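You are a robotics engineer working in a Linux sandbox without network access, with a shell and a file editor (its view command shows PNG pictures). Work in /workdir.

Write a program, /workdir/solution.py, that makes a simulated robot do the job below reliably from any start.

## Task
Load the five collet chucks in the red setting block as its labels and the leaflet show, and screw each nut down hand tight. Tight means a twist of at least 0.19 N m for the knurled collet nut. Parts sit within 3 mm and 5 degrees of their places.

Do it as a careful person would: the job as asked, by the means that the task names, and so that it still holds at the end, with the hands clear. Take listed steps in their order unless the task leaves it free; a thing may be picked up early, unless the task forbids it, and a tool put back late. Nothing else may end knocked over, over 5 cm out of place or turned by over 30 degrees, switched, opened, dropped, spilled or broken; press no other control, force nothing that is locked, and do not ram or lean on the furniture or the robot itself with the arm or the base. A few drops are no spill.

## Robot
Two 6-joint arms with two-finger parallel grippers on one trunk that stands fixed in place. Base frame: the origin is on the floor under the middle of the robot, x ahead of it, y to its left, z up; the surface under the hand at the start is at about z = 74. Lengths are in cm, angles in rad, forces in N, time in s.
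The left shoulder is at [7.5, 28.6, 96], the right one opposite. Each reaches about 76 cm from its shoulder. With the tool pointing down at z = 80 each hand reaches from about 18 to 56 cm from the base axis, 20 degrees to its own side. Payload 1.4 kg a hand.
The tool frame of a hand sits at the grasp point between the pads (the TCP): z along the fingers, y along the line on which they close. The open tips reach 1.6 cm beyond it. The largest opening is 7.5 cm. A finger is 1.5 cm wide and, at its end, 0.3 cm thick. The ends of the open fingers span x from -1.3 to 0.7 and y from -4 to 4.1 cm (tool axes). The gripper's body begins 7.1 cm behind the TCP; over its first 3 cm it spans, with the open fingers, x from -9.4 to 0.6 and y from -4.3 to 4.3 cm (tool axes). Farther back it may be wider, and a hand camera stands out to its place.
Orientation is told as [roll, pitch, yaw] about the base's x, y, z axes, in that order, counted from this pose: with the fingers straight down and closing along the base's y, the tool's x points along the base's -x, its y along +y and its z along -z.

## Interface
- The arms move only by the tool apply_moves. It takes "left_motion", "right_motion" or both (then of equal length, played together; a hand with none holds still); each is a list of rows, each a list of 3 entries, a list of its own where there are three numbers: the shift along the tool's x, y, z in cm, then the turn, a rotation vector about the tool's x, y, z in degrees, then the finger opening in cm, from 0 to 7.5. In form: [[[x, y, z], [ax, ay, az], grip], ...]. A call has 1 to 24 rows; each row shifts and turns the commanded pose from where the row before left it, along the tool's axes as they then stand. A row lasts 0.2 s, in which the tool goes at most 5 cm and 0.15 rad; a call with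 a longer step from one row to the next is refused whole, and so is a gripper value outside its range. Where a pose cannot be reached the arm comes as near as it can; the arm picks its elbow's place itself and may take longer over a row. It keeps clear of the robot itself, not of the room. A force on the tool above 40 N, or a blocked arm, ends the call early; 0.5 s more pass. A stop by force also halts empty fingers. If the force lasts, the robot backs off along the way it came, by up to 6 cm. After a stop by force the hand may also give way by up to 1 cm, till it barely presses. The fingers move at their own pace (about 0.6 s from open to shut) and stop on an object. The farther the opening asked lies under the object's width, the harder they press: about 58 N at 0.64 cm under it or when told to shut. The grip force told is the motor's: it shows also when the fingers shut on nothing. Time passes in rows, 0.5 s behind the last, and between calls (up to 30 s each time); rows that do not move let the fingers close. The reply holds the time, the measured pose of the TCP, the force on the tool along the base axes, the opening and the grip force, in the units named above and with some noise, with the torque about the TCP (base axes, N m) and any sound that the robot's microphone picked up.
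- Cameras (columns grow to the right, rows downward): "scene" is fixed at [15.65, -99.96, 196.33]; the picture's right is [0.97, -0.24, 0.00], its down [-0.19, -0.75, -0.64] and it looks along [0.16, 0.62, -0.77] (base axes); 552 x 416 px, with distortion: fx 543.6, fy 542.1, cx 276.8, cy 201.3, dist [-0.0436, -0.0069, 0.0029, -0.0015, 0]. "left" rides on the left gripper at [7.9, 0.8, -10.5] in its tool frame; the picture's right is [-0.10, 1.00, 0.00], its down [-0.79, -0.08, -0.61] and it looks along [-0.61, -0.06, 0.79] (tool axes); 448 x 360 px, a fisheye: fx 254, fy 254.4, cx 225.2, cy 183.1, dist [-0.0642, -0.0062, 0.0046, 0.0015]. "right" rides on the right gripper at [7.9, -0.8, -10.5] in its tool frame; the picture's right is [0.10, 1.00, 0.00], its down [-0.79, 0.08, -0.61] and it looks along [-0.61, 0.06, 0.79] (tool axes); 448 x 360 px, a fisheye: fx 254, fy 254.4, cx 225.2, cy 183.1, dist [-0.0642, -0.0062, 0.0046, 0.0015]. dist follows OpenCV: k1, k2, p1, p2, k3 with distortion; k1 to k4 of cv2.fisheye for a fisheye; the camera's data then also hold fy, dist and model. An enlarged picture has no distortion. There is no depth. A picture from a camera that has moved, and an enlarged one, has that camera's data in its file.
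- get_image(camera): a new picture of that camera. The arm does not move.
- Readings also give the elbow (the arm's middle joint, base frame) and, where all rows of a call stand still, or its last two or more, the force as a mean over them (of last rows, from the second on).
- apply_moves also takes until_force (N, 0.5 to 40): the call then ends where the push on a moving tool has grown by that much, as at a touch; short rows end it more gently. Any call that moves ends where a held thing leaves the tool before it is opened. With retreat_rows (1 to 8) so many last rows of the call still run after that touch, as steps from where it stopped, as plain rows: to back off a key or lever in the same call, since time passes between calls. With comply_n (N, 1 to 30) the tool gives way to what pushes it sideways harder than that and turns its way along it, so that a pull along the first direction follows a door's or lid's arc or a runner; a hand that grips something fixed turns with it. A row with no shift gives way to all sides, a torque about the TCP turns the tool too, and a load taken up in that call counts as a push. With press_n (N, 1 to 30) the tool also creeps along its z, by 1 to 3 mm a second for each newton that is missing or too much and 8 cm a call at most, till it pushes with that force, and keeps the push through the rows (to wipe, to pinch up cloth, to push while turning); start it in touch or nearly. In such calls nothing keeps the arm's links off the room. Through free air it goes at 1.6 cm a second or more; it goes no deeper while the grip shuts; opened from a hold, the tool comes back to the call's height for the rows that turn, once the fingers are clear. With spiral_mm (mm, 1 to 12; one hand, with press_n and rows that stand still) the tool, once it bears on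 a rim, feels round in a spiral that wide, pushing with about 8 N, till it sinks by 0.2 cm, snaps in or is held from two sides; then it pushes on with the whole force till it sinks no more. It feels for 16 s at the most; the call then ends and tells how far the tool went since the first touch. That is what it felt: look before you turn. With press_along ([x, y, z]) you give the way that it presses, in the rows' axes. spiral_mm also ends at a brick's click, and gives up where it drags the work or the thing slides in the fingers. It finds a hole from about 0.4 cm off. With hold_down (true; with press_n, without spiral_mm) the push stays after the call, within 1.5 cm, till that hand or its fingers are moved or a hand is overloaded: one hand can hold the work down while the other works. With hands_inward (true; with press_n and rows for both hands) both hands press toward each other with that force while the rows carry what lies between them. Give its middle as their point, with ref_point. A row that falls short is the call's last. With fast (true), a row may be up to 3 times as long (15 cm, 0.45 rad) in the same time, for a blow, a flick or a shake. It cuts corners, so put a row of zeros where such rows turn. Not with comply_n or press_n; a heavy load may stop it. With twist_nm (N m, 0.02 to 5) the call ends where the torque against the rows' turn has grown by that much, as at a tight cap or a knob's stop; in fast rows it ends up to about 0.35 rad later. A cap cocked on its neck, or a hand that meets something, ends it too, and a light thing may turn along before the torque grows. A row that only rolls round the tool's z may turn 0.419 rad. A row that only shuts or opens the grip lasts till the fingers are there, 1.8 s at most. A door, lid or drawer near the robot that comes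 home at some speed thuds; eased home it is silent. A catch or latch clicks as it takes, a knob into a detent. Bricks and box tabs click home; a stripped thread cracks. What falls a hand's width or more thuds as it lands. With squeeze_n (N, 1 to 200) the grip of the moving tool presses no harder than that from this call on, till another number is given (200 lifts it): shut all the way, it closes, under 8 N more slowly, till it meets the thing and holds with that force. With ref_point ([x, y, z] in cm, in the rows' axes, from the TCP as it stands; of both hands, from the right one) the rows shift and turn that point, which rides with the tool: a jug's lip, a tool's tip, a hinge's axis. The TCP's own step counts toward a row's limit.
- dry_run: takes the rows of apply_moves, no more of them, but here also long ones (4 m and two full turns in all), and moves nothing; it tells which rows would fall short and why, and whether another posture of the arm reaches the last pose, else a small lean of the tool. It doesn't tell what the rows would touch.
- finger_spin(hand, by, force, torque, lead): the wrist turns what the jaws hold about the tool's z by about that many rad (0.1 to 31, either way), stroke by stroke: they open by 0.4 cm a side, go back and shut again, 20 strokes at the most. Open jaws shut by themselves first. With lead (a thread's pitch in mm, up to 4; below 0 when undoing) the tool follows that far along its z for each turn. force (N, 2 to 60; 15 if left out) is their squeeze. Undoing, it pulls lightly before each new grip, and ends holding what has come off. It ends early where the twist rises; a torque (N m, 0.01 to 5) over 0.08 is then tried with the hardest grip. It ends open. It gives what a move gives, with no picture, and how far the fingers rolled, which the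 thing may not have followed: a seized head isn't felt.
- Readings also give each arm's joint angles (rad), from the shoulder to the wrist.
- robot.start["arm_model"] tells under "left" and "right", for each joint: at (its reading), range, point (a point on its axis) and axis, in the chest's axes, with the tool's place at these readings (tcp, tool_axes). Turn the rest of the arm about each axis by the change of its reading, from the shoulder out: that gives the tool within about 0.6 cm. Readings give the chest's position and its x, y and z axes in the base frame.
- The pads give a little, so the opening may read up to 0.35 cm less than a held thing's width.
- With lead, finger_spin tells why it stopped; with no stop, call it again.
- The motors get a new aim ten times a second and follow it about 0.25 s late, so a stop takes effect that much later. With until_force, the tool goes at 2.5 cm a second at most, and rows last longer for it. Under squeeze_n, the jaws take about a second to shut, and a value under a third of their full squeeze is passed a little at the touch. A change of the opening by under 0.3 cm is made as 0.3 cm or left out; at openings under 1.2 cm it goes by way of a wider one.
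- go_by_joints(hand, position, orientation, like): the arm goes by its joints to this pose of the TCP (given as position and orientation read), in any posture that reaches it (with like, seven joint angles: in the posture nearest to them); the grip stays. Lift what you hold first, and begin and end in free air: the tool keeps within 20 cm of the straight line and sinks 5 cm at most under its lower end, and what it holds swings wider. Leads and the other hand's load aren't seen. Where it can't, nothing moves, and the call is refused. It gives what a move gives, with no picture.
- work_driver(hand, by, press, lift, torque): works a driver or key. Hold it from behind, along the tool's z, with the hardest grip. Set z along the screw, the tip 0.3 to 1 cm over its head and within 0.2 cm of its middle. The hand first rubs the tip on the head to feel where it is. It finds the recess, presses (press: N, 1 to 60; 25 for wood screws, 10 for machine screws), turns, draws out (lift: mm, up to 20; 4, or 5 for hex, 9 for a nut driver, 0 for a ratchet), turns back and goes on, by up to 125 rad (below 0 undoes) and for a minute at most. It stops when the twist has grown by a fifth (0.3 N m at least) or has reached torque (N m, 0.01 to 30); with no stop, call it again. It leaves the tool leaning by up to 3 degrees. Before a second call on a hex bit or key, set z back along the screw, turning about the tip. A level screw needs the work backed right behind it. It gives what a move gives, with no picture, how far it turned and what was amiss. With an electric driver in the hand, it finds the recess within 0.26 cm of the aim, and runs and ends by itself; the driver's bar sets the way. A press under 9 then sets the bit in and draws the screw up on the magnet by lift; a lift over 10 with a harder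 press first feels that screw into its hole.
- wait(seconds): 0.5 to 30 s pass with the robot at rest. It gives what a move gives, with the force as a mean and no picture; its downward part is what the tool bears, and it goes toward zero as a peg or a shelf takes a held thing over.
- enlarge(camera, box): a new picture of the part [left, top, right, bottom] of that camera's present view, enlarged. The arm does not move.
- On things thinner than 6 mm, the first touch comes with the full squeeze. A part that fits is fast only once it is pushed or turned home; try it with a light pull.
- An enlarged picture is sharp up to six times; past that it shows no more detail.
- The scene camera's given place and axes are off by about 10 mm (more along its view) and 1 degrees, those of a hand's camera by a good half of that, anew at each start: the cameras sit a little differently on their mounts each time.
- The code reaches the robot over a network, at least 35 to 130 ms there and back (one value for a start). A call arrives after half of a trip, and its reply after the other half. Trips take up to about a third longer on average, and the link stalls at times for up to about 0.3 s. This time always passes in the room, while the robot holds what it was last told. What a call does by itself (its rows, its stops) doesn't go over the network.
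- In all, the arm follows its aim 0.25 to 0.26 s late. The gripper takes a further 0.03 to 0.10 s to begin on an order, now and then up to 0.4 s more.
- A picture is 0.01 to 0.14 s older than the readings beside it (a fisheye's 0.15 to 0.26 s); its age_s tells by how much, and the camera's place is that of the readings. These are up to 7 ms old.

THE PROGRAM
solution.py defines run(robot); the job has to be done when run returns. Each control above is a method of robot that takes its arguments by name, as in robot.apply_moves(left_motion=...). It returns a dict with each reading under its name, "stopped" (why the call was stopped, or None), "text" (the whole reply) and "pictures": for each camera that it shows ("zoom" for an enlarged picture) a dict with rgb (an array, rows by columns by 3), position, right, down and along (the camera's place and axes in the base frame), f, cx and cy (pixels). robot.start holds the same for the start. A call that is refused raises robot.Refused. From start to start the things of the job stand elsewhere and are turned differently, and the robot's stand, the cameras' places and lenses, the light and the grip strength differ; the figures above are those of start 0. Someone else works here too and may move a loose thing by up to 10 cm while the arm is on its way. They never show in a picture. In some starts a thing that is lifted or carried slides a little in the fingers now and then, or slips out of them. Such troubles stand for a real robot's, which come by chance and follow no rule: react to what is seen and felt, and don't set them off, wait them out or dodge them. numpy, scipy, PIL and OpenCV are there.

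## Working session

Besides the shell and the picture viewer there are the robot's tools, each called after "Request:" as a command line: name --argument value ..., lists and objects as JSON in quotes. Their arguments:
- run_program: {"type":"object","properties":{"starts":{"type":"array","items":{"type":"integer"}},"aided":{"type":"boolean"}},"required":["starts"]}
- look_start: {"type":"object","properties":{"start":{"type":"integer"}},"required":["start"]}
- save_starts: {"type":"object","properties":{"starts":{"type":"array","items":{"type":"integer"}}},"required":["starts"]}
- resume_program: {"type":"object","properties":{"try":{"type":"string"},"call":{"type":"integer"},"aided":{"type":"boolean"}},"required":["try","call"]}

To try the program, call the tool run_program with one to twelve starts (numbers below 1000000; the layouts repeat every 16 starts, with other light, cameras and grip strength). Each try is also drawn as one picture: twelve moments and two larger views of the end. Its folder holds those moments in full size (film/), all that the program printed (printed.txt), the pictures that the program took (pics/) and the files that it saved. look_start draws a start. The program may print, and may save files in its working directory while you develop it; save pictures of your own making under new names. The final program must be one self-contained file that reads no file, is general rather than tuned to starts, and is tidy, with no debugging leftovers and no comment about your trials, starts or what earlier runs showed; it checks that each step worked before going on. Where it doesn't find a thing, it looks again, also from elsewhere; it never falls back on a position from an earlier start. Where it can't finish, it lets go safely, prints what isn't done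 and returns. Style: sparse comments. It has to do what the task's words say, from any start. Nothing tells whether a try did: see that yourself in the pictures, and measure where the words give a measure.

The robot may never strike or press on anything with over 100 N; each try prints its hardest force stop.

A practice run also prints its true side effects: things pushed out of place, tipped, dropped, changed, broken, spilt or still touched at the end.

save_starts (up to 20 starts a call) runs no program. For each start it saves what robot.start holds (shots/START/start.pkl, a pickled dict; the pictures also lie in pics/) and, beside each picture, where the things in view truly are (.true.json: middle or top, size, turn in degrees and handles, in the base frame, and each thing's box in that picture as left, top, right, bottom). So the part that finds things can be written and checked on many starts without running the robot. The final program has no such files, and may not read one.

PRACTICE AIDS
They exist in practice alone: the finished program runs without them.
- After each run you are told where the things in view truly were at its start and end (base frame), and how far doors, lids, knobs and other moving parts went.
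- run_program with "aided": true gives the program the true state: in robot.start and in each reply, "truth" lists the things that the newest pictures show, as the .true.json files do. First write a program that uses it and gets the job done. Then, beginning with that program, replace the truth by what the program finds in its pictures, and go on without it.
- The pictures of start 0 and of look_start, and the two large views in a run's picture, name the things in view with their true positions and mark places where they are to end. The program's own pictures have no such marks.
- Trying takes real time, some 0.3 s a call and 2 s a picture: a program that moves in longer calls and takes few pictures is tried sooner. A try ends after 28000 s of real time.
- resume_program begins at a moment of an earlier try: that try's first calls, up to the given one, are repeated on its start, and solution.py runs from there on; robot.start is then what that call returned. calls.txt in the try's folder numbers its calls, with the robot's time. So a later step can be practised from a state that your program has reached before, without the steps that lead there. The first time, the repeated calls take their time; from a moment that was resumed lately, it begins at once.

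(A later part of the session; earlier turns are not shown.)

```bash
cd /workdir/dev; cat src/65_hands.py src/70_handle.py harness.py x_common.py x_phys2.py mock.py q.py
```

```text
# ---------------------------------------------------------------- safe moves and close looks

class Hands(Body):
    """Moves that keep clear of the things that are known."""

    def __init__(self, robot):
        super().__init__(robot)
        self.things = []

    def resting(self, *but):
        return [t for t in self.things if t not in but and all(t is not arm.load for arm in self.arms)]

    def take(self, reply):
        super().take(reply)
        for arm in self.arms:
            if arm.load:
                arm.load.pose = arm.tool @ arm.hold
        return reply

    def balls(self, arm):
        more = [part_balls(arm.load, arm.hold)] if arm.load else [hand_balls(arm.grip)] * int(abs(arm.grip - arm.width) > 0.5)
        return np.vstack([hand_balls(arm.width)] + more)

    def in_the_way(self, arm):
        other = self.other(arm)
        return self.resting() + [TRUNK] + arm_things(other) + [other.load] * bool(other.load)

    def travel(self, arm, q, margin=2.5):
        """Goes to these joint angles if there is a free way."""
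        found = route(arm, q, self.balls(arm), self.in_the_way(arm), margin)
        stopped = found and self.drive({arm: found[0]}, found[1])
        if stopped:
            raise Trouble(stopped)
        return bool(found)

    def park(self, arm):
        return any(self.travel(arm, own_side(arm, PARK), margin) for margin in (2.5, 2.5, 1.0))

    def go(self, arm, q):
        """Goes to these joint angles; the other arm makes way if it has to."""
        near = clearance(*arm_balls(arm, q, self.balls(arm)), arm_things(self.other(arm)), 4.0, 0) < 3.0
        if near or not self.travel(arm, q):
            self.park(self.other(arm))
            if not (self.travel(arm, q) or self.travel(arm, q, 1.0)):
                raise Trouble("no free way")

    def slide(self, arm, pose, speed=0.2, **options):
        """A straight move of the tool; gives the reason if it was stopped."""
        q, room = arm.inverse(blend(arm.tool, pose, int(2 * row_lengths(arm.tool, pose)) + 1))
        if room.min() < -0.03:
            raise Trouble("out of reach")
        return self.drive({arm: q}, speed, **options)

    def settle(self, arm, pose, within=0.12, speed=0.2):
        """Goes to a pose and makes up for what the soft joints fall short."""
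        for _ in range(3):
            stopped = self.slide(arm, pose, speed)
            if stopped:
                raise Trouble(stopped)
            off = gap(pose, arm.tool)
            if norm(off[:3]) < within and norm(off[3:]) < within / 6:
                break

    def look(self, arm, box=WIDE):
        view, other = super().look(arm, box), self.other(arm)
        view.fingers += arm_things(other)
        return view

    def watch(self, arm, spots, unlike=(), keep_off=(), **wishes):
        """Brings an arm's camera to where it sees these spots."""
        things = self.in_the_way(arm) + list(keep_off)
        for q in vantage(arm, spots, things, [t for t in things if t.distance(np.asarray(spots)).min() > 0.1], unlike, **wishes):
            if norm(q - arm.true_joints()) < 1e-3 or self.travel(arm, q):
                return True
        return False


# ---------------------------------------------------------------- picking up and putting in

HOVER = 1.2


@dataclass(eq=False)
class Seat:
    """Where a part goes: its pose on a holder, and the heights above that where it enters and where it is let go."""
    holder: Thing
    local: np.ndarray
    mouth: float
    drop: float

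    def pose(self, height=0.0):
        return shifted(self.holder.pose @ self.local, height * self.holder.axis)


@dataclass
class Move:
    cost: float
    arm: Arm
    grip: int
    take: int
    give: int


class Handler(Hands):
    def note(self, *what):
        pass

    def plan(self, part, lift, seat):
        """The least awkward way to bring a part straight to a seat."""
        things, moves = self.resting(part) + [TRUNK], []
        for arm in self.arms:
            take = grip_costs(arm, part, lift, things)
            give = grip_costs(arm, part.at(seat.pose(seat.drop)), seat.mouth - seat.drop + HOVER + 0.5, things, take.min(1) < NEVER)
            total = take.min(1) + give.min(1) + grips(part)[2]
            best = total.argmin()
            moves.append(Move(total[best], arm, best, take[best].argmin(), give[best].argmin()))
        return min(moves, key=lambda move: move.cost)

    def close_on(self, arm, part, grip, spin):
        pose, width, _ = (column[grip] for column in grips(part))
        arm.grip = width + SPARE
        self.go(arm, arm.inverse(backed(part.pose @ SPINS[spin] @ pose, BACK))[0])
        view, before = self.look_at(arm, part.corners, 1.0), part.pose
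        met = fit(part, [view], freedom(part, 0.25, 0.03), 0.7, blockers=self.resting())
        self.note("pregrasp", [view], [part], met, part.foot - before[:3, 3])
        tool = part.pose @ SPINS[spin] @ pose
        self.settle(arm, backed(tool, 1.5), 0.25, 0.3)
        self.settle(arm, tool)
        self.set_grip(arm, 0)
        hold = inverse(arm.tool) @ part.pose
        centre = carry(hold, [pose[2, 3] * Z])[0]
        hold = swung(hold, turn_between(hold[:3, 2], unit(hold[:3, 2] * [1, 0, 1])), centre)
        arm.load, arm.hold = part, shifted(hold, -centre[1] * Y)
        self.note("closed", [], [], arm.width, width, gap(tool, arm.tool))

    def pick(self, move, part, lift):
        self.close_on(move.arm, part, move.grip, move.take)
        self.slide(move.arm, shifted(move.arm.tool, lift * Z), 0.3)

    def aim(self, arm, seat, height, within):
        """Lines the held part up with its seat at this height, as both cameras see it."""
        part = arm.load
        for attempt in range(4):
            spots = [part.foot, part.point(0, 0, min(part.shape.length, 8)), seat.pose(seat.mouth - 1.5)[:3, 3]]
            views = [self.look_at(eye, spots, part.shape.radius + 0.8) for eye in self.arms]
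            known = fit(seat.holder, views, leeway(0), 0.45, 0.25, self.things)
            free = leeway((0.25, 0.1, 0.25), (0.012, 0.05), 0.012, arm.tool[:3, :3])
            before = part.pose
            met = fit(part, views, free, 0.7 if attempt == 0 else 0.3, blockers=self.things, centre=arm.tool[:3, 3])
            arm.hold = inverse(arm.tool) @ part.pose
            goal = seat.pose(height)
            off, lean = goal[:3, 3] - part.foot, turn_between(part.axis, goal[:3, 2])
            self.note("aim", views, [part, seat.holder], known, met, part.foot - before[:3, 3], np.degrees(gap(before, part.pose)[3:]), off, np.degrees(turn_vector(lean)))
            if norm(off[:2]) < within and norm(turn_vector(lean)) < 0.02:
                return
            self.settle(arm, shifted(swung(arm.tool, lean, part.foot), off), 0.7 * within, 0.15)

    def bring(self, move, seat):
        arm, part = move.arm, move.arm.load
        turned = SPINS[move.give] @ inverse(SPINS[move.take])
        tools = [seat.pose(height) @ turned @ inverse(arm.hold) for height in (seat.mouth + HOVER, seat.drop)]
        self.go(arm, arm.inverse(tools[0])[0])
        keep_off = [t for tool in (tools[1], backed(tools[1], BACK)) for t in arm_things(arm, arm.inverse(tool)[0])]
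        mouth = seat.pose(seat.mouth)[:3, 3]
        ring = about(Z, np.arange(6) * np.pi / 3)[..., 0] * (part.shape.radius * (part.kind != "chuck") + 0.3)
        self.watch(self.other(arm), np.vstack([mouth + ring + h * Z for h in (0.2, 1.4)]), [arm.camera()[:3, 3]], keep_off, steep=0.45)

    def release(self, arm, width):
        self.set_grip(arm, width)
        arm.load = None
        self.slide(arm, backed(arm.tool, BACK), 0.3)


import pickle, time, os, traceback
np.set_printoptions(precision=2, suppress=True, linewidth=220)


class Spy:
    def __init__(self, robot, log):
        self._r, self._log, self.start, self.Refused, self.n = robot, log, robot.start, robot.Refused, 0

    def __getattr__(self, name):
        def call(**kw):
            r = getattr(self._r, name)(**kw)
            self.n += 1
            if name != 'enlarge':
                with open('moves.pkl', 'ab') as f: pickle.dump((self.n, name, kw, {k: v for k, v in r.items() if k not in ('pictures', 'truth')}), f)
            if r.get("stopped"):
                print("  call", self.n, name, {k: v for k, v in kw.items() if "motion" not in k and k not in ("press_along", "ref_point")}, "->", r.get("stopped"), file=self._log, flush=True)
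            if "sound" in r["text"]:
                print("  SOUND", self.n, r["text"][r["text"].index("sound"):][:120].replace("\n", " "), file=self._log, flush=True)
            return r
        return call


def fmt(x):
    if isinstance(x, (float, np.floating)): return "%.2f" % x
    if isinstance(x, Thing): return "%s%s@%s" % (x.kind, x.size or "", x.middle.round(1))
    if isinstance(x, Arm): return x.name
    if isinstance(x, (list, tuple)): return "(" + " ".join(map(fmt, x)) + ")"
    return str(x)


SHAPES = dict(block=BLOCK, rack=RACK, stand=STAND, strip=STRIP, leaflet=LEAFLET, chuck=CHUCK, nut=NUT, **{"collet%d" % z: COLLETS[z] for z in SIZES}, **{"cutter%d" % z: CUTTERS[z] for z in SIZES})
SHAPES.update(fl=FINGERS[1], fr=FINGERS[-1], hand=HAND, **{"link%d" % i: s for i, s in enumerate(LINKS)})


def flat(o, memo):
    """Plain containers only, so that any later version of the code can load it."""
    if id(o) in memo: return memo[id(o)]
    if isinstance(o, Shape):
        return {"__shape": [k for k, v in SHAPES.items() if v is o][0]}
    if type(o).__name__ in ("Arm", "View", "Thing", "Seat", "Move", "Station"):
        memo[id(o)] = d = {"__cls": type(o).__name__}
        d["v"] = {k: flat(v, memo) for k, v in vars(o).items()}
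        return d
    if isinstance(o, dict): return {"__dict": [(flat(k, memo), flat(v, memo)) for k, v in o.items()]}
    if isinstance(o, (list, tuple, set)): return type(o)(flat(v, memo) for v in o) if not isinstance(o, set) else {"__set": [flat(v, memo) for v in o]}
    return o


def unflat(o, memo):
    if isinstance(o, dict):
        if id(o) in memo: return memo[id(o)]
        if "__shape" in o: return SHAPES[o["__shape"]]
        if "__set" in o: return {unflat(v, memo) for v in o["__set"]}
        if "__dict" in o: return {unflat(k, memo): unflat(v, memo) for k, v in o["__dict"]}
        memo[id(o)] = x = object.__new__(globals()[o["__cls"]])
        vars(x).update({k: unflat(v, memo) for k, v in o["v"].items()})
        return x
    if isinstance(o, (list, tuple)): return type(o)(unflat(v, memo) for v in o)
    return o


def overlay(v, things, blockers=(), sc=1):
    im = (255 * (v.rgb / 255.) ** 0.7).astype(np.uint8)
    if sc != 1: im = cv2.resize(im, None, fx=sc, fy=sc, interpolation=cv2.INTER_CUBIC)
    for t, col in zip(things, itertools.cycle([(255, 0, 255), (0, 255, 0), (0, 200, 255)])):
        if not len(t.shape.rims) + len(t.shape.lines): continue
        for u in Probes(t, v, t.middle, list(blockers), 130).uv:
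            cv2.circle(im, tuple(np.int32((u * sc + (sc - 1) / 2) * 16)), 12, col, -1, cv2.LINE_AA, 4)
    return im


def spied(cls):
    class Dev(cls):
        SKIP = ("robot", "log", "reply", "t0", "evidence", "shot", "c0")

        def __init__(self, robot, resume=None):
            self.log, self.t0, self.shot, self.c0 = open("log.txt", "a"), time.time(), 0, time.process_time()
            if resume is None:
                super().__init__(Spy(robot, self.log))
            else:
                self.robot, self.reply = Spy(robot, self.log), robot.start
                n, state = pickle.load(open(resume, "rb"))
                vars(self).update(unflat(state, {}))
                self.robot.n = n
                self.take(robot.wait(seconds=0.5)); self.robot.n += 1

        def note(self, tag, views=(), things=(), *what):
            name = ""
            if len(views):
                self.shot += 1
                name = "n%03d_%s" % (self.shot, tag)
                ims = [overlay(v, things, getattr(self, "things", [])) for v in views]
                cv2.imwrite(name + ".jpg", np.hstack(ims)[..., ::-1], [cv2.IMWRITE_JPEG_QUALITY, 88])
                pickle.dump(flat((list(views), list(things), list(self.things)), {}), open(name + ".pkl", "wb"))
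            print("[%d t%.0f r%.0f c%.0f]" % (self.robot.n, self.reply["clock"], time.time() - self.t0, time.process_time() - self.c0), name or tag, *map(fmt, what), file=self.log, flush=True)

        def save(self, tag=""):
            pickle.dump((self.robot.n, flat({k: v for k, v in vars(self).items() if k not in self.SKIP}, {})), open("state%04d.pkl" % self.robot.n, "wb"))
            self.note("SAVED " + tag)

        def feel(self, arm):
            return np.array(self.reply.get(arm.name + "_mean force", self.reply[arm.name + "_ft_force"])), np.array(self.reply[arm.name + "_torque"])
    return Dev
def first_look(job):
    L, R = job.arms; views = []
    job.drive({R: [own_side(R, PARK)]})
    for ql, qr in zip(SURVEY, SURVEY[::-1]):
        job.drive({L: [ql], R: [qr * MIRROR]})
        views += [job.look(a) for a in job.arms]
    tracks, tips, cloud = calibrate(views, job.arms)
    F = find_fixtures(views, cloud); level(views, job.arms, tracks, tips, F[:4])
    for f in F[:4]:
        f.pose[2, 3] = BENCH
        fit(f, best_views(f, views, F, 8), leeway((.3, .3, 0), 0, .01), .6, blockers=F)
    ev = Evidence(views, F); known = []
    for kind, size, n in [('chuck', 0, 5), ('nut', 0, 5)] + [('collet', z, 1) for z in SIZES]:
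        known += [t for t in find_parts(kind, size, n, ev, known)[:n] if t.rating > .44 and 13 < t.middle[0] < 74 and (size != 12 or t.upright)]
    known += [Thing('cutter', CUTTERS[z], frame(pos=F[2].point(x, y, .4)), z) for z, (x, y) in zip((10, 6, 12, 9, 8), STAND_HOLES)]
    job.things, job.views = F + known, views
    job.note("found", [], [], job.things)
    job.save("survey")


def shot(job, arm, thing, tag, z=True, spin=0):
    views = [job.look_at(a, thing.corners, 1.0) for a in job.arms]
    met = fit(thing, views, leeway((.15, .15, .5), .02, spin), 0.9, blockers=job.things)
    job.note(tag, views, [thing], met, "foot", thing.foot, "axis", thing.axis, "yaw", np.degrees(heading(thing.pose[:3, 0])))


def lower(job, arm, total, step):
    done = 0; top = arm.tool.copy()
    while done < total - 1e-6:
        by = min(step(total - done), total - done); done += by
        z0 = arm.tool[2, 3]
        st = job.slide(arm, shifted(arm.tool, -by * Z), 0.1)
        job.note("lower", [], [], by, "went", z0 - arm.tool[2, 3], "sum", arm.tool[:3, 3] - top[:3, 3], "foot", arm.load.foot, *job.feel(arm), st)
        if st or top[2, 3] - arm.tool[2, 3] < done - 0.6: break


def droop_test(job):
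    block = job.things[0]
    seat = Seat(block, frame(pos=np.r_[POCKETS[3], 0.75]), 7.1, 0.85)
    move, chuck = min([(job.plan(t, 3, seat), t) for t in job.things if t.kind == "chuck"], key=lambda o: o[0].cost); arm = move.arm
    job.park(job.other(arm)); job.pick(move, chuck, 12); job.note("hold", [], [], arm, arm.hold.tolist()); job.save("held")
    rng = np.random.default_rng(1); n = 0
    while n < 22:
        q = own_side(arm, rng.uniform([-.9, -.3, .7, -.8, -1.2, -1.8], [.5, 1.2, 2.4, 1.4, 1.2, 1.8]))
        if norm(q - arm.true_joints()) > 1.8 or clearance(*arm_balls(arm, q, job.balls(arm)), job.in_the_way(arm), 12) < 11 or arm.forward(q)[2, 2] > .1 or arm.forward(q)[0, 3] < 30: continue
        if job.travel(arm, q, 4):
            n += 1; job.note("pose", [], [], np.degrees(arm.true_joints() - q))


def thread_test(job):
    arm = job.arms[1]; nut = [t for t in job.things if t.kind == "nut" and t.foot[2] > 85][0]
    chuck = [t for t in job.things if t.kind == "chuck" and t.upright][0]
    nut.pose = frame(pos=np.r_[chuck.foot[:2], 87.1]); n = 8
    c = grip_costs(arm, nut, 0.3, job.resting(nut) + [TRUNK]) + grips(nut)[2][:, None]
    c = np.max([np.roll(c, i, 1) for i in range(n + 1)], 0); g, sp = np.unravel_index(c.argmin(), c.shape)
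    job.note("turnplan", [], [], c[g, sp], np.degrees(turn_vector(grips(nut)[0][g][:3, :3] @ DOWN)))
    job.close_on(arm, nut, g, sp); centre = nut.foot.copy(); arm.load = None; t00 = arm.tool.copy(); total = 0
    for stroke in range(22):
        t0 = arm.tool.copy(); job.set_grip(arm, 0, squeeze_n=12); w = arm.width
        way = [arm.inverse(shifted(swung(arm.tool, about(Z, -b), centre), -0.1 * b * Z))[0] for b in np.linspace(0, np.radians(12 * n), 10)[1:]]
        st = job.drive({arm: way}, .6, twist_nm=.35)
        d = np.degrees(turn_vector(arm.tool[:3, :3] @ t0[:3, :3].T)); total += d[2]
        job.note("stroke", [], [], stroke, w, arm.width, d, total, "z", arm.tool[2, 3] - t00[2, 3], *job.feel(arm), st)
        job.set_grip(arm, 4.6); dz = arm.tool[2, 3] - t00[2, 3]
        views = [job.look_at(a, nut.corners, 1.0) for a in job.arms[:1]]
        fit(chuck, views, leeway(0), .45, .2, job.things); met = fit(nut, views, leeway((.02, .02, .2), .005), .4, blockers=job.things)
        job.note("nut", views, [nut, chuck], met, nut.foot - chuck.foot)
        if st and stroke > 0: break
        goal = shifted(t00, (nut.foot[2] - centre[2]) * Z)
        job.drive({arm: [arm.inverse(swung(goal, about(Z, -b), centre))[0] for b in np.linspace(-np.radians(d[2]), 0, 10)]}, .9)
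    job.slide(arm, backed(arm.tool, BACK), .3); job.save("end")


def key_test(job):
    block = job.things[0]; chuck = [t for t in job.things if t.kind == "chuck" and t.upright][0]; arm = job.arms[1]
    need = wrap(heading(block.pose[:3, 0]) - heading(chuck.pose[:3, 0]), np.pi); centre = block.point(*POCKETS[3], 1.6)
    chuck.pose = frame(about(Z, heading(chuck.pose[:3, 0])), centre)
    n = int(abs(need) / np.radians(12)) + 2; sign = int(np.sign(need))
    c = grip_costs(arm, chuck.at(shifted(chuck.pose, -.85 * Z)), 1.0, job.resting(chuck) + [TRUNK]) + grips(chuck)[2][:, None]
    c = np.max([np.roll(c, -sign * i, 1) for i in range(n + 1)], 0); g, sp = np.unravel_index(c.argmin(), c.shape)
    tool = chuck.pose @ SPINS[sp] @ grips(chuck)[0][g]; arm.grip = 3.9
    job.go(arm, arm.inverse(backed(tool, BACK))[0]); view = job.look_at(arm, chuck.corners, 2.0); before = view.eye.copy()
    met = fit(block, [view], leeway(0), .45, .25, job.things); shift = view.eye - before
    job.note("block", [view], [chuck, block], met, shift)
    tool = shifted(tool, -shift); centre = centre - shift
    job.settle(arm, backed(tool, 1.5), .25, .3); job.settle(arm, tool); job.set_grip(arm, 0); t0 = arm.tool.copy(); job.note("closed", [], [], gap(tool, t0))
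    at = 0
    for to, down, speed in ((abs(need) - .2, 0, .6), (abs(need) + .2, .5, .12), (abs(need) - .2, .5, .12), (abs(need) + .2, .5, .12)):
        way = [arm.inverse(shifted(swung(t0, about(Z, sign * b), centre), -down * Z))[0] for b in np.linspace(at, to, 12)[1:]]
        st = job.drive({arm: way}, speed); at = sign * turn_vector(arm.tool[:3, :3] @ t0[:3, :3].T)[2]
        job.note("turn", [], [], np.degrees(to), np.degrees(turn_vector(arm.tool[:3, :3] @ t0[:3, :3].T)), carry(arm.tool @ inverse(t0), [centre])[0] - centre, *job.feel(arm), st)
        if arm.tool[2, 3] < t0[2, 3] - .45: break
    job.release(arm, 3.9); shot(job, arm, chuck, "chuck_turned", spin=.3)


def run(robot):
    where = os.getcwd().split("start")[-1]; R = "/workdir/runs/008_start"
    state, test = {"0": (R + "0/state0185.pkl", thread_test), "13": (R + "13/state0078.pkl", key_test), "9": (R + "9/state0037.pkl", droop_test)}[getattr(robot, "where", where).split("_")[0]]
    job = spied(Handler)(robot, state)
    if hasattr(robot, "where"): robot.job = job
    try: test(job)
    except Exception:
        traceback.print_exc(file=job.log); job.log.flush(); print("failed")
"""Kinematic stand-in: no physics, no pictures. usage: mock.py STATEFILE  (runs /workdir/solution.py from that state)"""
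import sys,os,pickle,types,importlib.util,numpy as np
os.environ['OMP_NUM_THREADS']='1'
def loadsol(path='/workdir/solution.py'):
    spec=importlib.util.spec_from_file_location('solution',path);m=importlib.util.module_from_spec(spec);sys.modules['solution']=m;spec.loader.exec_module(m);return m
class Refused(Exception):pass
class Mock:
    Refused=Refused
    def __init__(s,m,state):
        s.m=m;st=m.unflat(pickle.load(open(state,'rb'))[1],{});s.pose={a.name:a.read.copy() for a in st['arms']};s.w={a.name:a.width for a in st['arms']};s.t=0;s.job=None
        s.mount={a.name:a.given_mount for a in st['arms']};s.start=s.reply();s.rows=0
    def reply(s):
        r=dict(clock=s.t,stopped=None,text='clock')
        for h,p in s.pose.items():
            r[h+'_position']=p[:3,3].tolist();r[h+'_orientation']=s.m.Rotation.from_matrix(p[:3,:3]@s.m.DOWN).as_euler('xyz').tolist();r[h+'_width']=s.w[h]
            r[h+'_ft_force']=[0,0,0];r[h+'_torque']=[0,0,0];r[h+'_grasp_force']=0
        return r
    def wait(s,seconds):s.t+=seconds;return s.reply()
    def apply_moves(s,**k):
        for h in s.pose:
            rows=k.get(h+'_motion')
            if rows is None:continue
            if not 1<=len(rows)<=24:raise Refused('rows')
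            for d,a,g in rows:
                roll=np.hypot(*a[:2])<1e-6
                if np.linalg.norm(d)>5 or np.linalg.norm(a)>np.degrees(.419 if roll else .15) or not 0<=g<=7.5:raise Refused(f'row {d} {a} {g}')
                s.pose[h]=s.pose[h]@s.m.nudge(np.r_[d,np.radians(a)])
            if g>0:s.w[h]=g
            else:
                arm=[a for a in s.job.arms if a.name==h][0];p=arm.tool[:3,3]
                t=min((t for t in s.job.things if len(t.shape.outline)),key=lambda t:s.m.norm(s.m.carry(t.pose,np.outer(np.linspace(.2,.95,12)*t.shape.length,s.m.Z))-p).min()+(.4 if t.kind=='cutter' else 0)-.8*(t.kind=='nut'))
                hh=(p-t.foot)@t.axis;s.w[h]=min(s.m.grip_places(t.kind,t.shape),key=lambda g:abs(g[0]-hh))[1]-.1
            n=len(rows)
        s.t+=.2*n+.6;return s.reply()
    def enlarge(s,camera,box):
        c=s.pose[camera]@s.mount[camera];s.t+=.15;r=s.reply()
        r['pictures']={'zoom':dict(rgb=np.full((448,448,3),128,np.uint8),f=250,cx=224,cy=224,position=c[:3,3],right=c[:3,0],down=c[:3,1],along=c[:3,2])};return r
def setup(state):
    m=loadsol();r=Mock(m,state);m.fit=lambda *a,**k:.8;return m,r
import mock,os,glob,numpy as np
os.chdir('/tmp/m')
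for s,n in((0,185),(13,78),(9,37)):
    for f in glob.glob('*'):os.remove(f)
    m,r=mock.setup(f'/workdir/runs/008_start{s}/state{n:04d}.pkl');r.where=str(s);m.run(r);print(open('log.txt').read()[-300:])
```

```bash
cd /workdir/dev; cat src/30_calib.py src/35_fit.py
```

```text
# ---------------------------------------------------------------- calibration

FACINGS = (np.array([[0.0, -1, 0], [-1, 0, 0], [0, 0, -1]]).T,
           np.array([[0.0, -1, 0], [-0.42, 0, -0.907], [0.907, 0, -0.42]]).T)
FINGERTIP = np.array([0.62, 0.14, 1.55])
ARM_SPREAD = np.r_[np.radians([0.5, 0.6, 0.6, 2.3, 1.6, 2.5]), [0.55] * 3, np.radians([0.6] * 3),
                   np.radians([0.02, 0.02, 0.08, 0.35]), [1.0, 0.3, 0.3], np.radians([0.35, 0.5, 0.01])]
VIEW_SPREAD = np.r_[[0.025] * 3, [0.001] * 3]


def finger_mask(views):
    """What stays dark in all pictures of one camera."""
    bright = np.sort([v.rgb.max(-1) for v in views], axis=0)[-2:].mean(0)
    return bright, (np.percentile(bright[-100:], 12) + np.median(bright[:200])) / 2


def fingertips(views):
    """Pixels of the two open fingers' ends."""
    bright, level = finger_mask(views)
    fine = cv2.resize(bright.astype(np.float32), None, fx=4, fy=4, interpolation=cv2.INTER_CUBIC) < level
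    labels = ndimage.label(fine)[0]
    tips = []
    for side in (-1, 1):
        v = views[0]
        root = v.project(carry(v.tool, [[0, side * 5.2, -4.0]])[0])
        rows, cols = np.nonzero(labels == labels[int(root[1] * 4), int(root[0] * 4)])
        own = np.sign(cols - fine.shape[1] / 2) == side
        top = own & (rows < rows[own].min() + 6)
        tips.append((np.array([cols[top].mean(), rows[own].min()]) + 0.5) / 4 - 0.5)
    return np.array(tips)


def features(view, mask):
    """Upright SIFT features of the picture as seen square on to the bench, and to the leaflet."""
    sift = cv2.SIFT_create(nfeatures=700, contrastThreshold=0.012, enable_precise_upscale=True)
    grey = cv2.cvtColor(view.rgb, cv2.COLOR_RGB2GRAY)
    own = np.array([[view.f, 0, view.centre[0]], [0, view.f, view.centre[1]], [0, 0, 1]])
    out = []
    for facing, f in zip(FACINGS, (190, 215)):
        lens = np.array([[f, 0, 300], [0, f, 300], [0, 0, 1.0]])
        back = own @ view.pose[:3, :3].T @ facing @ np.linalg.inv(lens)
        u, v = np.meshgrid(np.arange(600.0), np.arange(600.0))
        ahead = back[2, 0] * u + back[2, 1] * v + back[2, 2] > 0.2
        flags = cv2.INTER_LINEAR | cv2.WARP_INVERSE_MAP
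        seen = ((cv2.warpPerspective(mask, back, (600, 600), flags=flags) > 250) & ahead).astype(np.uint8)
        left, top, wide, high = cv2.boundingRect(seen)
        rays, codes = np.zeros((0, 3)), np.zeros((0, 128), np.float32)
        if min(wide, high) > 30:
            part = np.s_[top:top + high, left:left + wide]
            flat = cv2.warpPerspective(grey, back, (600, 600), flags=flags, borderMode=cv2.BORDER_REPLICATE)[part]
            flat = cv2.GaussianBlur(flat, (0, 0), 0.5)
            points = {k.pt: cv2.KeyPoint(*k.pt, k.size, 0, k.response, k.octave)
                      for k in sift.detect(flat, seen[part]) if k.size < 9}
            if points:
                points, codes = sift.compute(flat, list(points.values()))
                rays = unit(np.array([(k.pt[0] + left, k.pt[1] + top, 1) for k in points]) @ (np.linalg.inv(own) @ back).T)
                codes = np.sqrt(codes / (codes.sum(1, keepdims=True) + 1e-9))
        out.append((rays, codes))
    return out


def pair_up(a, b, view_a, view_b, slack):
    """Indices of features that look alike and whose rays nearly meet ahead of both cameras."""
    if min(len(a[0]), len(b[0])) < 5:
        return []
    ra, rb = a[0] @ view_a.pose[:3, :3].T, b[0] @ view_b.pose[:3, :3].T
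    base = unit(view_b.eye - view_a.eye)
    likeness = a[1] @ b[1].T
    likeness[abs(unit(np.cross(ra, base)) @ rb.T) > slack] = 0
    likeness[(ra @ base)[:, None] < (rb @ base)[None] - slack] = 0
    rows, best = np.arange(len(ra)), likeness.argmax(1)
    first, mutual = likeness[rows, best], likeness.argmax(0)[best] == rows
    likeness[rows, best] = 0
    good = mutual & (first > 0.89) & (1 - first < 0.6 * (1 - np.maximum(likeness.max(1), 0.8)))
    return list(zip(rows[good], best[good]))


def find_tracks(views, found, slack):
    """Rows of (track, view) and the rays that go with them."""
    parent = {}

    def root(node):
        while parent.setdefault(node, node) != node:
            node = parent[node]
        return node

    for (i, j), k in itertools.product(itertools.combinations(range(len(views)), 2), range(len(FACINGS))):
        pairs = pair_up(found[i][k], found[j][k], views[i], views[j], slack)
        for a, b in pairs if len(pairs) > 3 else ():
            parent[root((i, k, a))] = root((j, k, b))
    groups = {}
    for node in list(parent):
        groups.setdefault(root(node), []).append(node)
    groups = [g for g in groups.values() if len({n[0] for n in g}) == len(g)]
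    index = np.array([(t, n[0]) for t, g in enumerate(groups) for n in g]).reshape(-1, 2)
    return index[:, 0], index[:, 1], np.array([found[i][k][0][a] for g in groups for i, k, a in g])


def across(rays):
    first = unit(np.cross(rays, Y))
    return np.stack([first, np.cross(rays, first)], -2)


def camera_rates(view):
    """How the camera moves, in its own axes, with each unknown of its arm."""
    arm = view.arm
    points, axes, _ = arm.chain(arm.true_joints(view.joints, view.play))
    rot = view.pose[:3, :3]
    joints = np.vstack([(np.cross(axes, view.eye - points) @ rot).T, (axes @ rot).T])
    root = np.kron(np.eye(2), rot.T)
    root[:3, 3:] = -rot.T @ skew(view.eye - arm.root[:3, 3])
    return np.hstack([joints, np.eye(6), (joints * arm.torques(view.joints))[:, 1:5], root])


def adjust(views, arms, tracks, tips, scales, heights=()):
    """Bundle adjustment over the arms' joint offsets, sag and camera mounts; gives the points that fit."""
    point, shot, rays = tracks
    n, m, size = len(views), point.max() + 1, len(ARM_SPREAD)
    planes, loose = across(rays), np.zeros((n, 6))
    spread = np.r_[np.tile(ARM_SPREAD, 2), np.tile(VIEW_SPREAD, n)]
    for view in views:
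        view.pose = view.arm.camera(view.joints, view.play)
    poses = np.array([v.pose for v in views])[shot]
    world = (poses[:, :3, :3] @ rays[..., None])[..., 0]
    flat = np.eye(3) - world[:, :, None] * world[:, None, :]
    lhs, rhs = np.zeros((m, 3, 3)) + 1e-4 * np.eye(3), np.zeros((m, 3, 1)) + 1e-4 * np.array([[55], [0], [76]])
    np.add.at(lhs, point, flat)
    np.add.at(rhs, point, flat @ poses[:, :3, 3:])
    cloud = np.linalg.solve(lhs, rhs)[..., 0]
    for scale in scales:
        poses = np.array([v.pose for v in views])[shot]
        back = np.swapaxes(poses[:, :3, :3], 1, 2)
        seen = (back @ (cloud[point] - poses[:, :3, 3])[..., None])[..., 0]
        far, way = norm(seen), unit(seen)
        error = (planes @ way[..., None])[..., 0]
        good = (norm(error) < 5 * scale) & (far > 10) & (far < 130) & ((way * rays).sum(1) > 0.5)
        weight = good / np.sqrt(1 + (norm(error) / scale) ** 2) / scale
        rate = planes @ (np.eye(3) - way[:, :, None] * way[:, None, :]) * (weight / far)[:, None, None]
        by_point = rate @ back
        values = np.concatenate([-rate, rate @ skew(seen), by_point], 2)
        columns = np.hstack([6 * shot[:, None] + np.arange(6), 6 * n + 3 * point[:, None] + np.arange(3)])
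        jac = sparse.csr_matrix((values.ravel(), np.repeat(columns, 2, 0).ravel(), np.arange(0, values.size + 1, 9)),
                                shape=(2 * len(point), 6 * n + 3 * m))
        hess, grad = (jac.T @ jac).tocsr(), jac.T @ (error * weight[:, None]).ravel()
        blocks = np.zeros((m, 3, 3)) + 1e-2 * np.eye(3)
        np.add.at(blocks, point, np.swapaxes(by_point, 1, 2) @ by_point)
        for i, z in heights:
            firm = 1 / (0.04 ** 2 + (cloud[i, 2] - z) ** 2 / 4)
            blocks[i, 2, 2] += firm
            grad[6 * n + 3 * i + 2] += firm * (cloud[i, 2] - z)
        soft = sparse.bsr_matrix((np.linalg.inv(blocks), np.arange(m), np.arange(m + 1))).tocsr()
        mixed = hess[:6 * n, 6 * n:]
        chain = np.hstack([np.zeros((6 * n, 2 * size)), np.eye(6 * n)])
        for i, view in enumerate(views):
            chain[6 * i:6 * i + 6, size * arms.index(view.arm):][:, :size] = camera_rates(view)
        lhs = chain.T @ (hess[:6 * n, :6 * n] - mixed @ soft @ mixed.T).toarray() @ chain + np.diag(spread ** -2)
        state = []
        for arm in arms:
            state += [arm.offsets, gap(arm.given_mount, arm.mount), (arm.sag - SAG)[1:5], gap(arm.given_root @ LEAN, arm.root)]
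        rhs = chain.T @ (grad[:6 * n] - mixed @ (soft @ grad[6 * n:])) + np.concatenate(state + [loose.ravel()]) / spread ** 2
        for k, arm in enumerate(arms):
            part = slice(size * k + 6, size * k + 12)
            for side, ray in zip((-1, 1), tips[arm]):
                tip = carry(inverse(arm.mount), [(FINGERTIP + 3.75 * Y) * [1, side, 1]])[0]
                rows = across(ray) @ np.hstack([-np.eye(3), skew(tip)]) / 0.03
                lhs[part, part] += rows.T @ rows
                rhs[part] += rows.T @ (across(ray) @ tip / 0.03)
        step = -np.linalg.solve(lhs, rhs)
        cloud -= (soft @ (grad[6 * n:] + mixed.T @ (chain @ step))).reshape(-1, 3)
        loose += step[2 * size:].reshape(-1, 6)
        for arm, part in zip(arms, step[:2 * size].reshape(2, -1)):
            arm.offsets, arm.mount = arm.offsets + part[:6], arm.mount @ nudge(part[6:12])
            arm.sag[1:5] += part[12:16]
            arm.root = arm.root @ nudge(part[16:])
        for view, extra in zip(views, loose):
            view.pose = view.arm.camera(view.joints, view.play) @ nudge(extra)
    fits = np.bincount(point, good & (norm(error) < 2 * scales[-1]), m) >= 3
    return cloud[fits]


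def calibrate(views, arms):
    """Learns the errors of both arms from overlapping pictures; gives the tracks, the fingertips and a cloud of points."""
    masks, tips = {}, {}
    for arm in arms:
        own = [v for v in views if v.arm is arm]
        bright, level = finger_mask(own)
        masks[arm] = cv2.erode(np.uint8(bright > level) * 255, np.ones((11, 11), np.uint8), borderValue=0)
        tips[arm] = own[0].own_rays(fingertips(own))
    found = [features(v, masks[v.arm]) for v in views]
    adjust(views, arms, find_tracks(views, found, 0.16), tips, np.repeat([0.05, 0.025, 0.012, 0.006, 0.003], 3))
    tracks = find_tracks(views, found, 0.012)
    return tracks, tips, adjust(views, arms, tracks, tips, np.repeat([0.004, 0.002, 0.0012], 3))


# ---------------------------------------------------------------- fitting shapes to pictures

def leeway(shift, tilt=0.0, spin=0.0, axes=np.eye(3)):
    """Columns of likely shifts and turns: one standard deviation along and about each of these axes."""
    turns = np.r_[np.broadcast_to(tilt, 2), spin]
    return np.kron(np.eye(2), axes) * np.r_[np.broadcast_to(shift, 3), turns]


def moved(pose, step, centre):
    return shifted(swung(pose, turn(step[3:]), centre), step[:3])


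def toned(view, step):
    shrink = max(step, 1.0)
    image = np.float32(255 * (np.arange(256) / 255) ** 0.6)[view.rgb]
    return cv2.GaussianBlur(image, (0, 0), 0.45 * shrink + 0.25)


class Probes:
    """A thing's edge points in one picture, and how they move with its pose."""

    def __init__(self, thing, view, centre, blockers, count):
        self.view, self.scale = view, view.f / max((centre - view.eye) @ view.pose[:3, 2], 5)
        extent = min(4 * thing.shape.hull[3:].sum(), 900 / self.scale)
        points, ways = thing.edges(view.eye, max(2.5 * extent / count, 2.5 / self.scale))
        keep = view.inside(view.project(points), 4) & ((points - view.eye) @ view.pose[:3, 2] > 3)
        keep[keep] = ~hidden(points[keep], view.eye, [b for b in blockers + view.fingers if b is not thing])
        self.points, self.uv = points[keep], view.project(points[keep])
        self.along = unit(view.project(self.points + 0.01 * ways[keep]) - self.uv)
        self.normal = self.along[:, ::-1] * [-1, 1]
        rate = np.stack([view.project(self.points + 0.01 * a) - self.uv for a in np.eye(3)], -1) / 0.01
        self.rate = np.concatenate([rate, -rate @ skew(self.points - centre)], -1)

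    def strength(self, steps, blur):
        """Mean contrast across the edges, for each of many changes of the pose."""
        image = toned(self.view, blur * self.scale)
        gx, gy = (cv2.Sobel(image, -1, *d) * max(blur * self.scale, 1.5) / 4 for d in ((1, 0), (0, 1)))
        ones = np.ones(3, np.float32)
        tensor = np.dstack([(gx * gx) @ ones, (gx * gy) @ ones, (gy * gy) @ ones])
        xx, xy, yy = np.moveaxis(sample(tensor, self.uv + np.moveaxis(self.rate @ steps.T, -1, 0)), -1, 0)
        nx, ny = np.float32(self.normal.T)
        square = np.maximum(nx * nx * xx + 2 * nx * ny * xy + ny * ny * yy, 0)
        contrast = np.maximum(np.sqrt(square) - 1.5 * np.sqrt(abs(xx + yy - square)), 0)
        return (contrast / (contrast + 14)).sum(1)

    def peaks(self, reach):
        """Offsets (pixels) and weights of the edges found across each point."""
        step = max(reach * self.scale / 12, 0.7)
        half = max(int(reach * self.scale / step), 3) + 2
        grid = (np.arange(-half, half + 1)[:, None, None] * self.normal[:, None, None]
                + np.array([-1.4, 0, 1.4])[:, None] * self.along[:, None, None])
        colour = sample(toned(self.view, step), self.uv[:, None, None] + step * grid).mean(2)
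        slope = norm(colour[:, 2:] - colour[:, :-2])
        before, here, after = slope[:, :-2], slope[:, 1:-1], slope[:, 2:]
        offsets = np.arange(2 - half, half - 1) + np.clip(0.5 * (after - before) / (2 * here - before - after + 1e-6), -1, 1)
        sharp = np.maximum(here - 0.6 * ndimage.uniform_filter1d(slope, 9)[:, 1:-1] - 0.6, 0)
        weights = ((here > before) & (here >= after)) * sharp / (sharp + 5)
        best = np.argsort(-weights, axis=1)[:, :4]
        return step * np.take_along_axis(offsets, best, 1), np.take_along_axis(weights, best, 1), step


def fit(thing, views, free, reach=0.5, slack=0.0, blockers=(), centre=None, count=220):
    """Moves a thing, as far as free allows, until its edges meet those in the pictures.

    With slack, each camera may shift by about that much too. Gives the share of the edges that were met.
    """
    blockers, free = list(blockers), free[:, norm(free.T) > 0]
    local = carry(inverse(thing.pose), [thing.middle if centre is None else centre])[0]
    k = free.shape[1]
    state, met = np.zeros(k + 2 * len(views)), 0.0

    def shift(step):
        state[:] += step
        thing.pose = moved(thing.pose, free @ step[:k], thing.point(*local))
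        for view, by in zip(views, step[k:].reshape(-1, 2)):
            view.pose = shifted(view.pose, -slack * view.pose[:3, :2] @ by)

    def probes():
        return [Probes(thing, view, thing.point(*local), blockers, count) for view in views]

    if reach > 0.35 and k:
        seen = [p for p in probes() if len(p.uv)]
        tries = np.random.default_rng(0).normal(size=(700, k))
        best = np.zeros(k)
        for wide, blur in ((1.0, reach / 5), (0.3, reach / 9)):
            options = best + wide * np.vstack([np.zeros(k), tries[:int(700 * wide)]])
            score = sum(p.strength(options @ free.T, blur) for p in seen) / (sum(len(p.uv) for p in seen) + 1)
            best = options[np.argmax(score - 0.004 * (options ** 2).sum(1))]
        shift(np.r_[best, np.zeros(2 * len(views))])
    for near in [r for r in (0.45, 0.22) if r < 1.5 * reach] + [0.1]:
        rows, found, weights, fine = [], [], [], []
        for i, p in enumerate(probes()):
            if len(p.uv):
                offsets, strong, step = p.peaks(near)
                row = np.zeros((len(p.uv), len(state)))
                row[:, :k] = np.einsum("ni,nij->nj", p.normal, p.rate) @ free / p.scale
                row[:, k + 2 * i:k + 2 * i + 2] = p.normal * slack
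                rows.append(row), found.append(offsets / p.scale), weights.append(strong)
                fine.append(np.full((len(row), 1), max(0.8 * step / p.scale, 0.018)))
        if not rows:
            return 0.0
        rows, found, weights, fine = map(np.vstack, (rows, found, weights, fine))
        step = np.zeros(len(state))
        for wide in near * np.geomspace(0.5, 0.08, 9):
            sigma = np.maximum(wide, fine)
            likely = weights * np.exp(-0.5 * ((found - (rows @ step)[:, None]) / sigma) ** 2)
            share = likely / (likely.sum(1, keepdims=True) + 0.12) / (3 * sigma ** 2)
            step = np.linalg.solve((rows * share.sum(1)[:, None]).T @ rows + np.eye(len(state)),
                                   rows.T @ (share * found).sum(1) - state)
        met = np.minimum(likely.max(1) / 0.35, 1).sum() / max(len(rows), 25)
        shift(step)
    return float(met)
```

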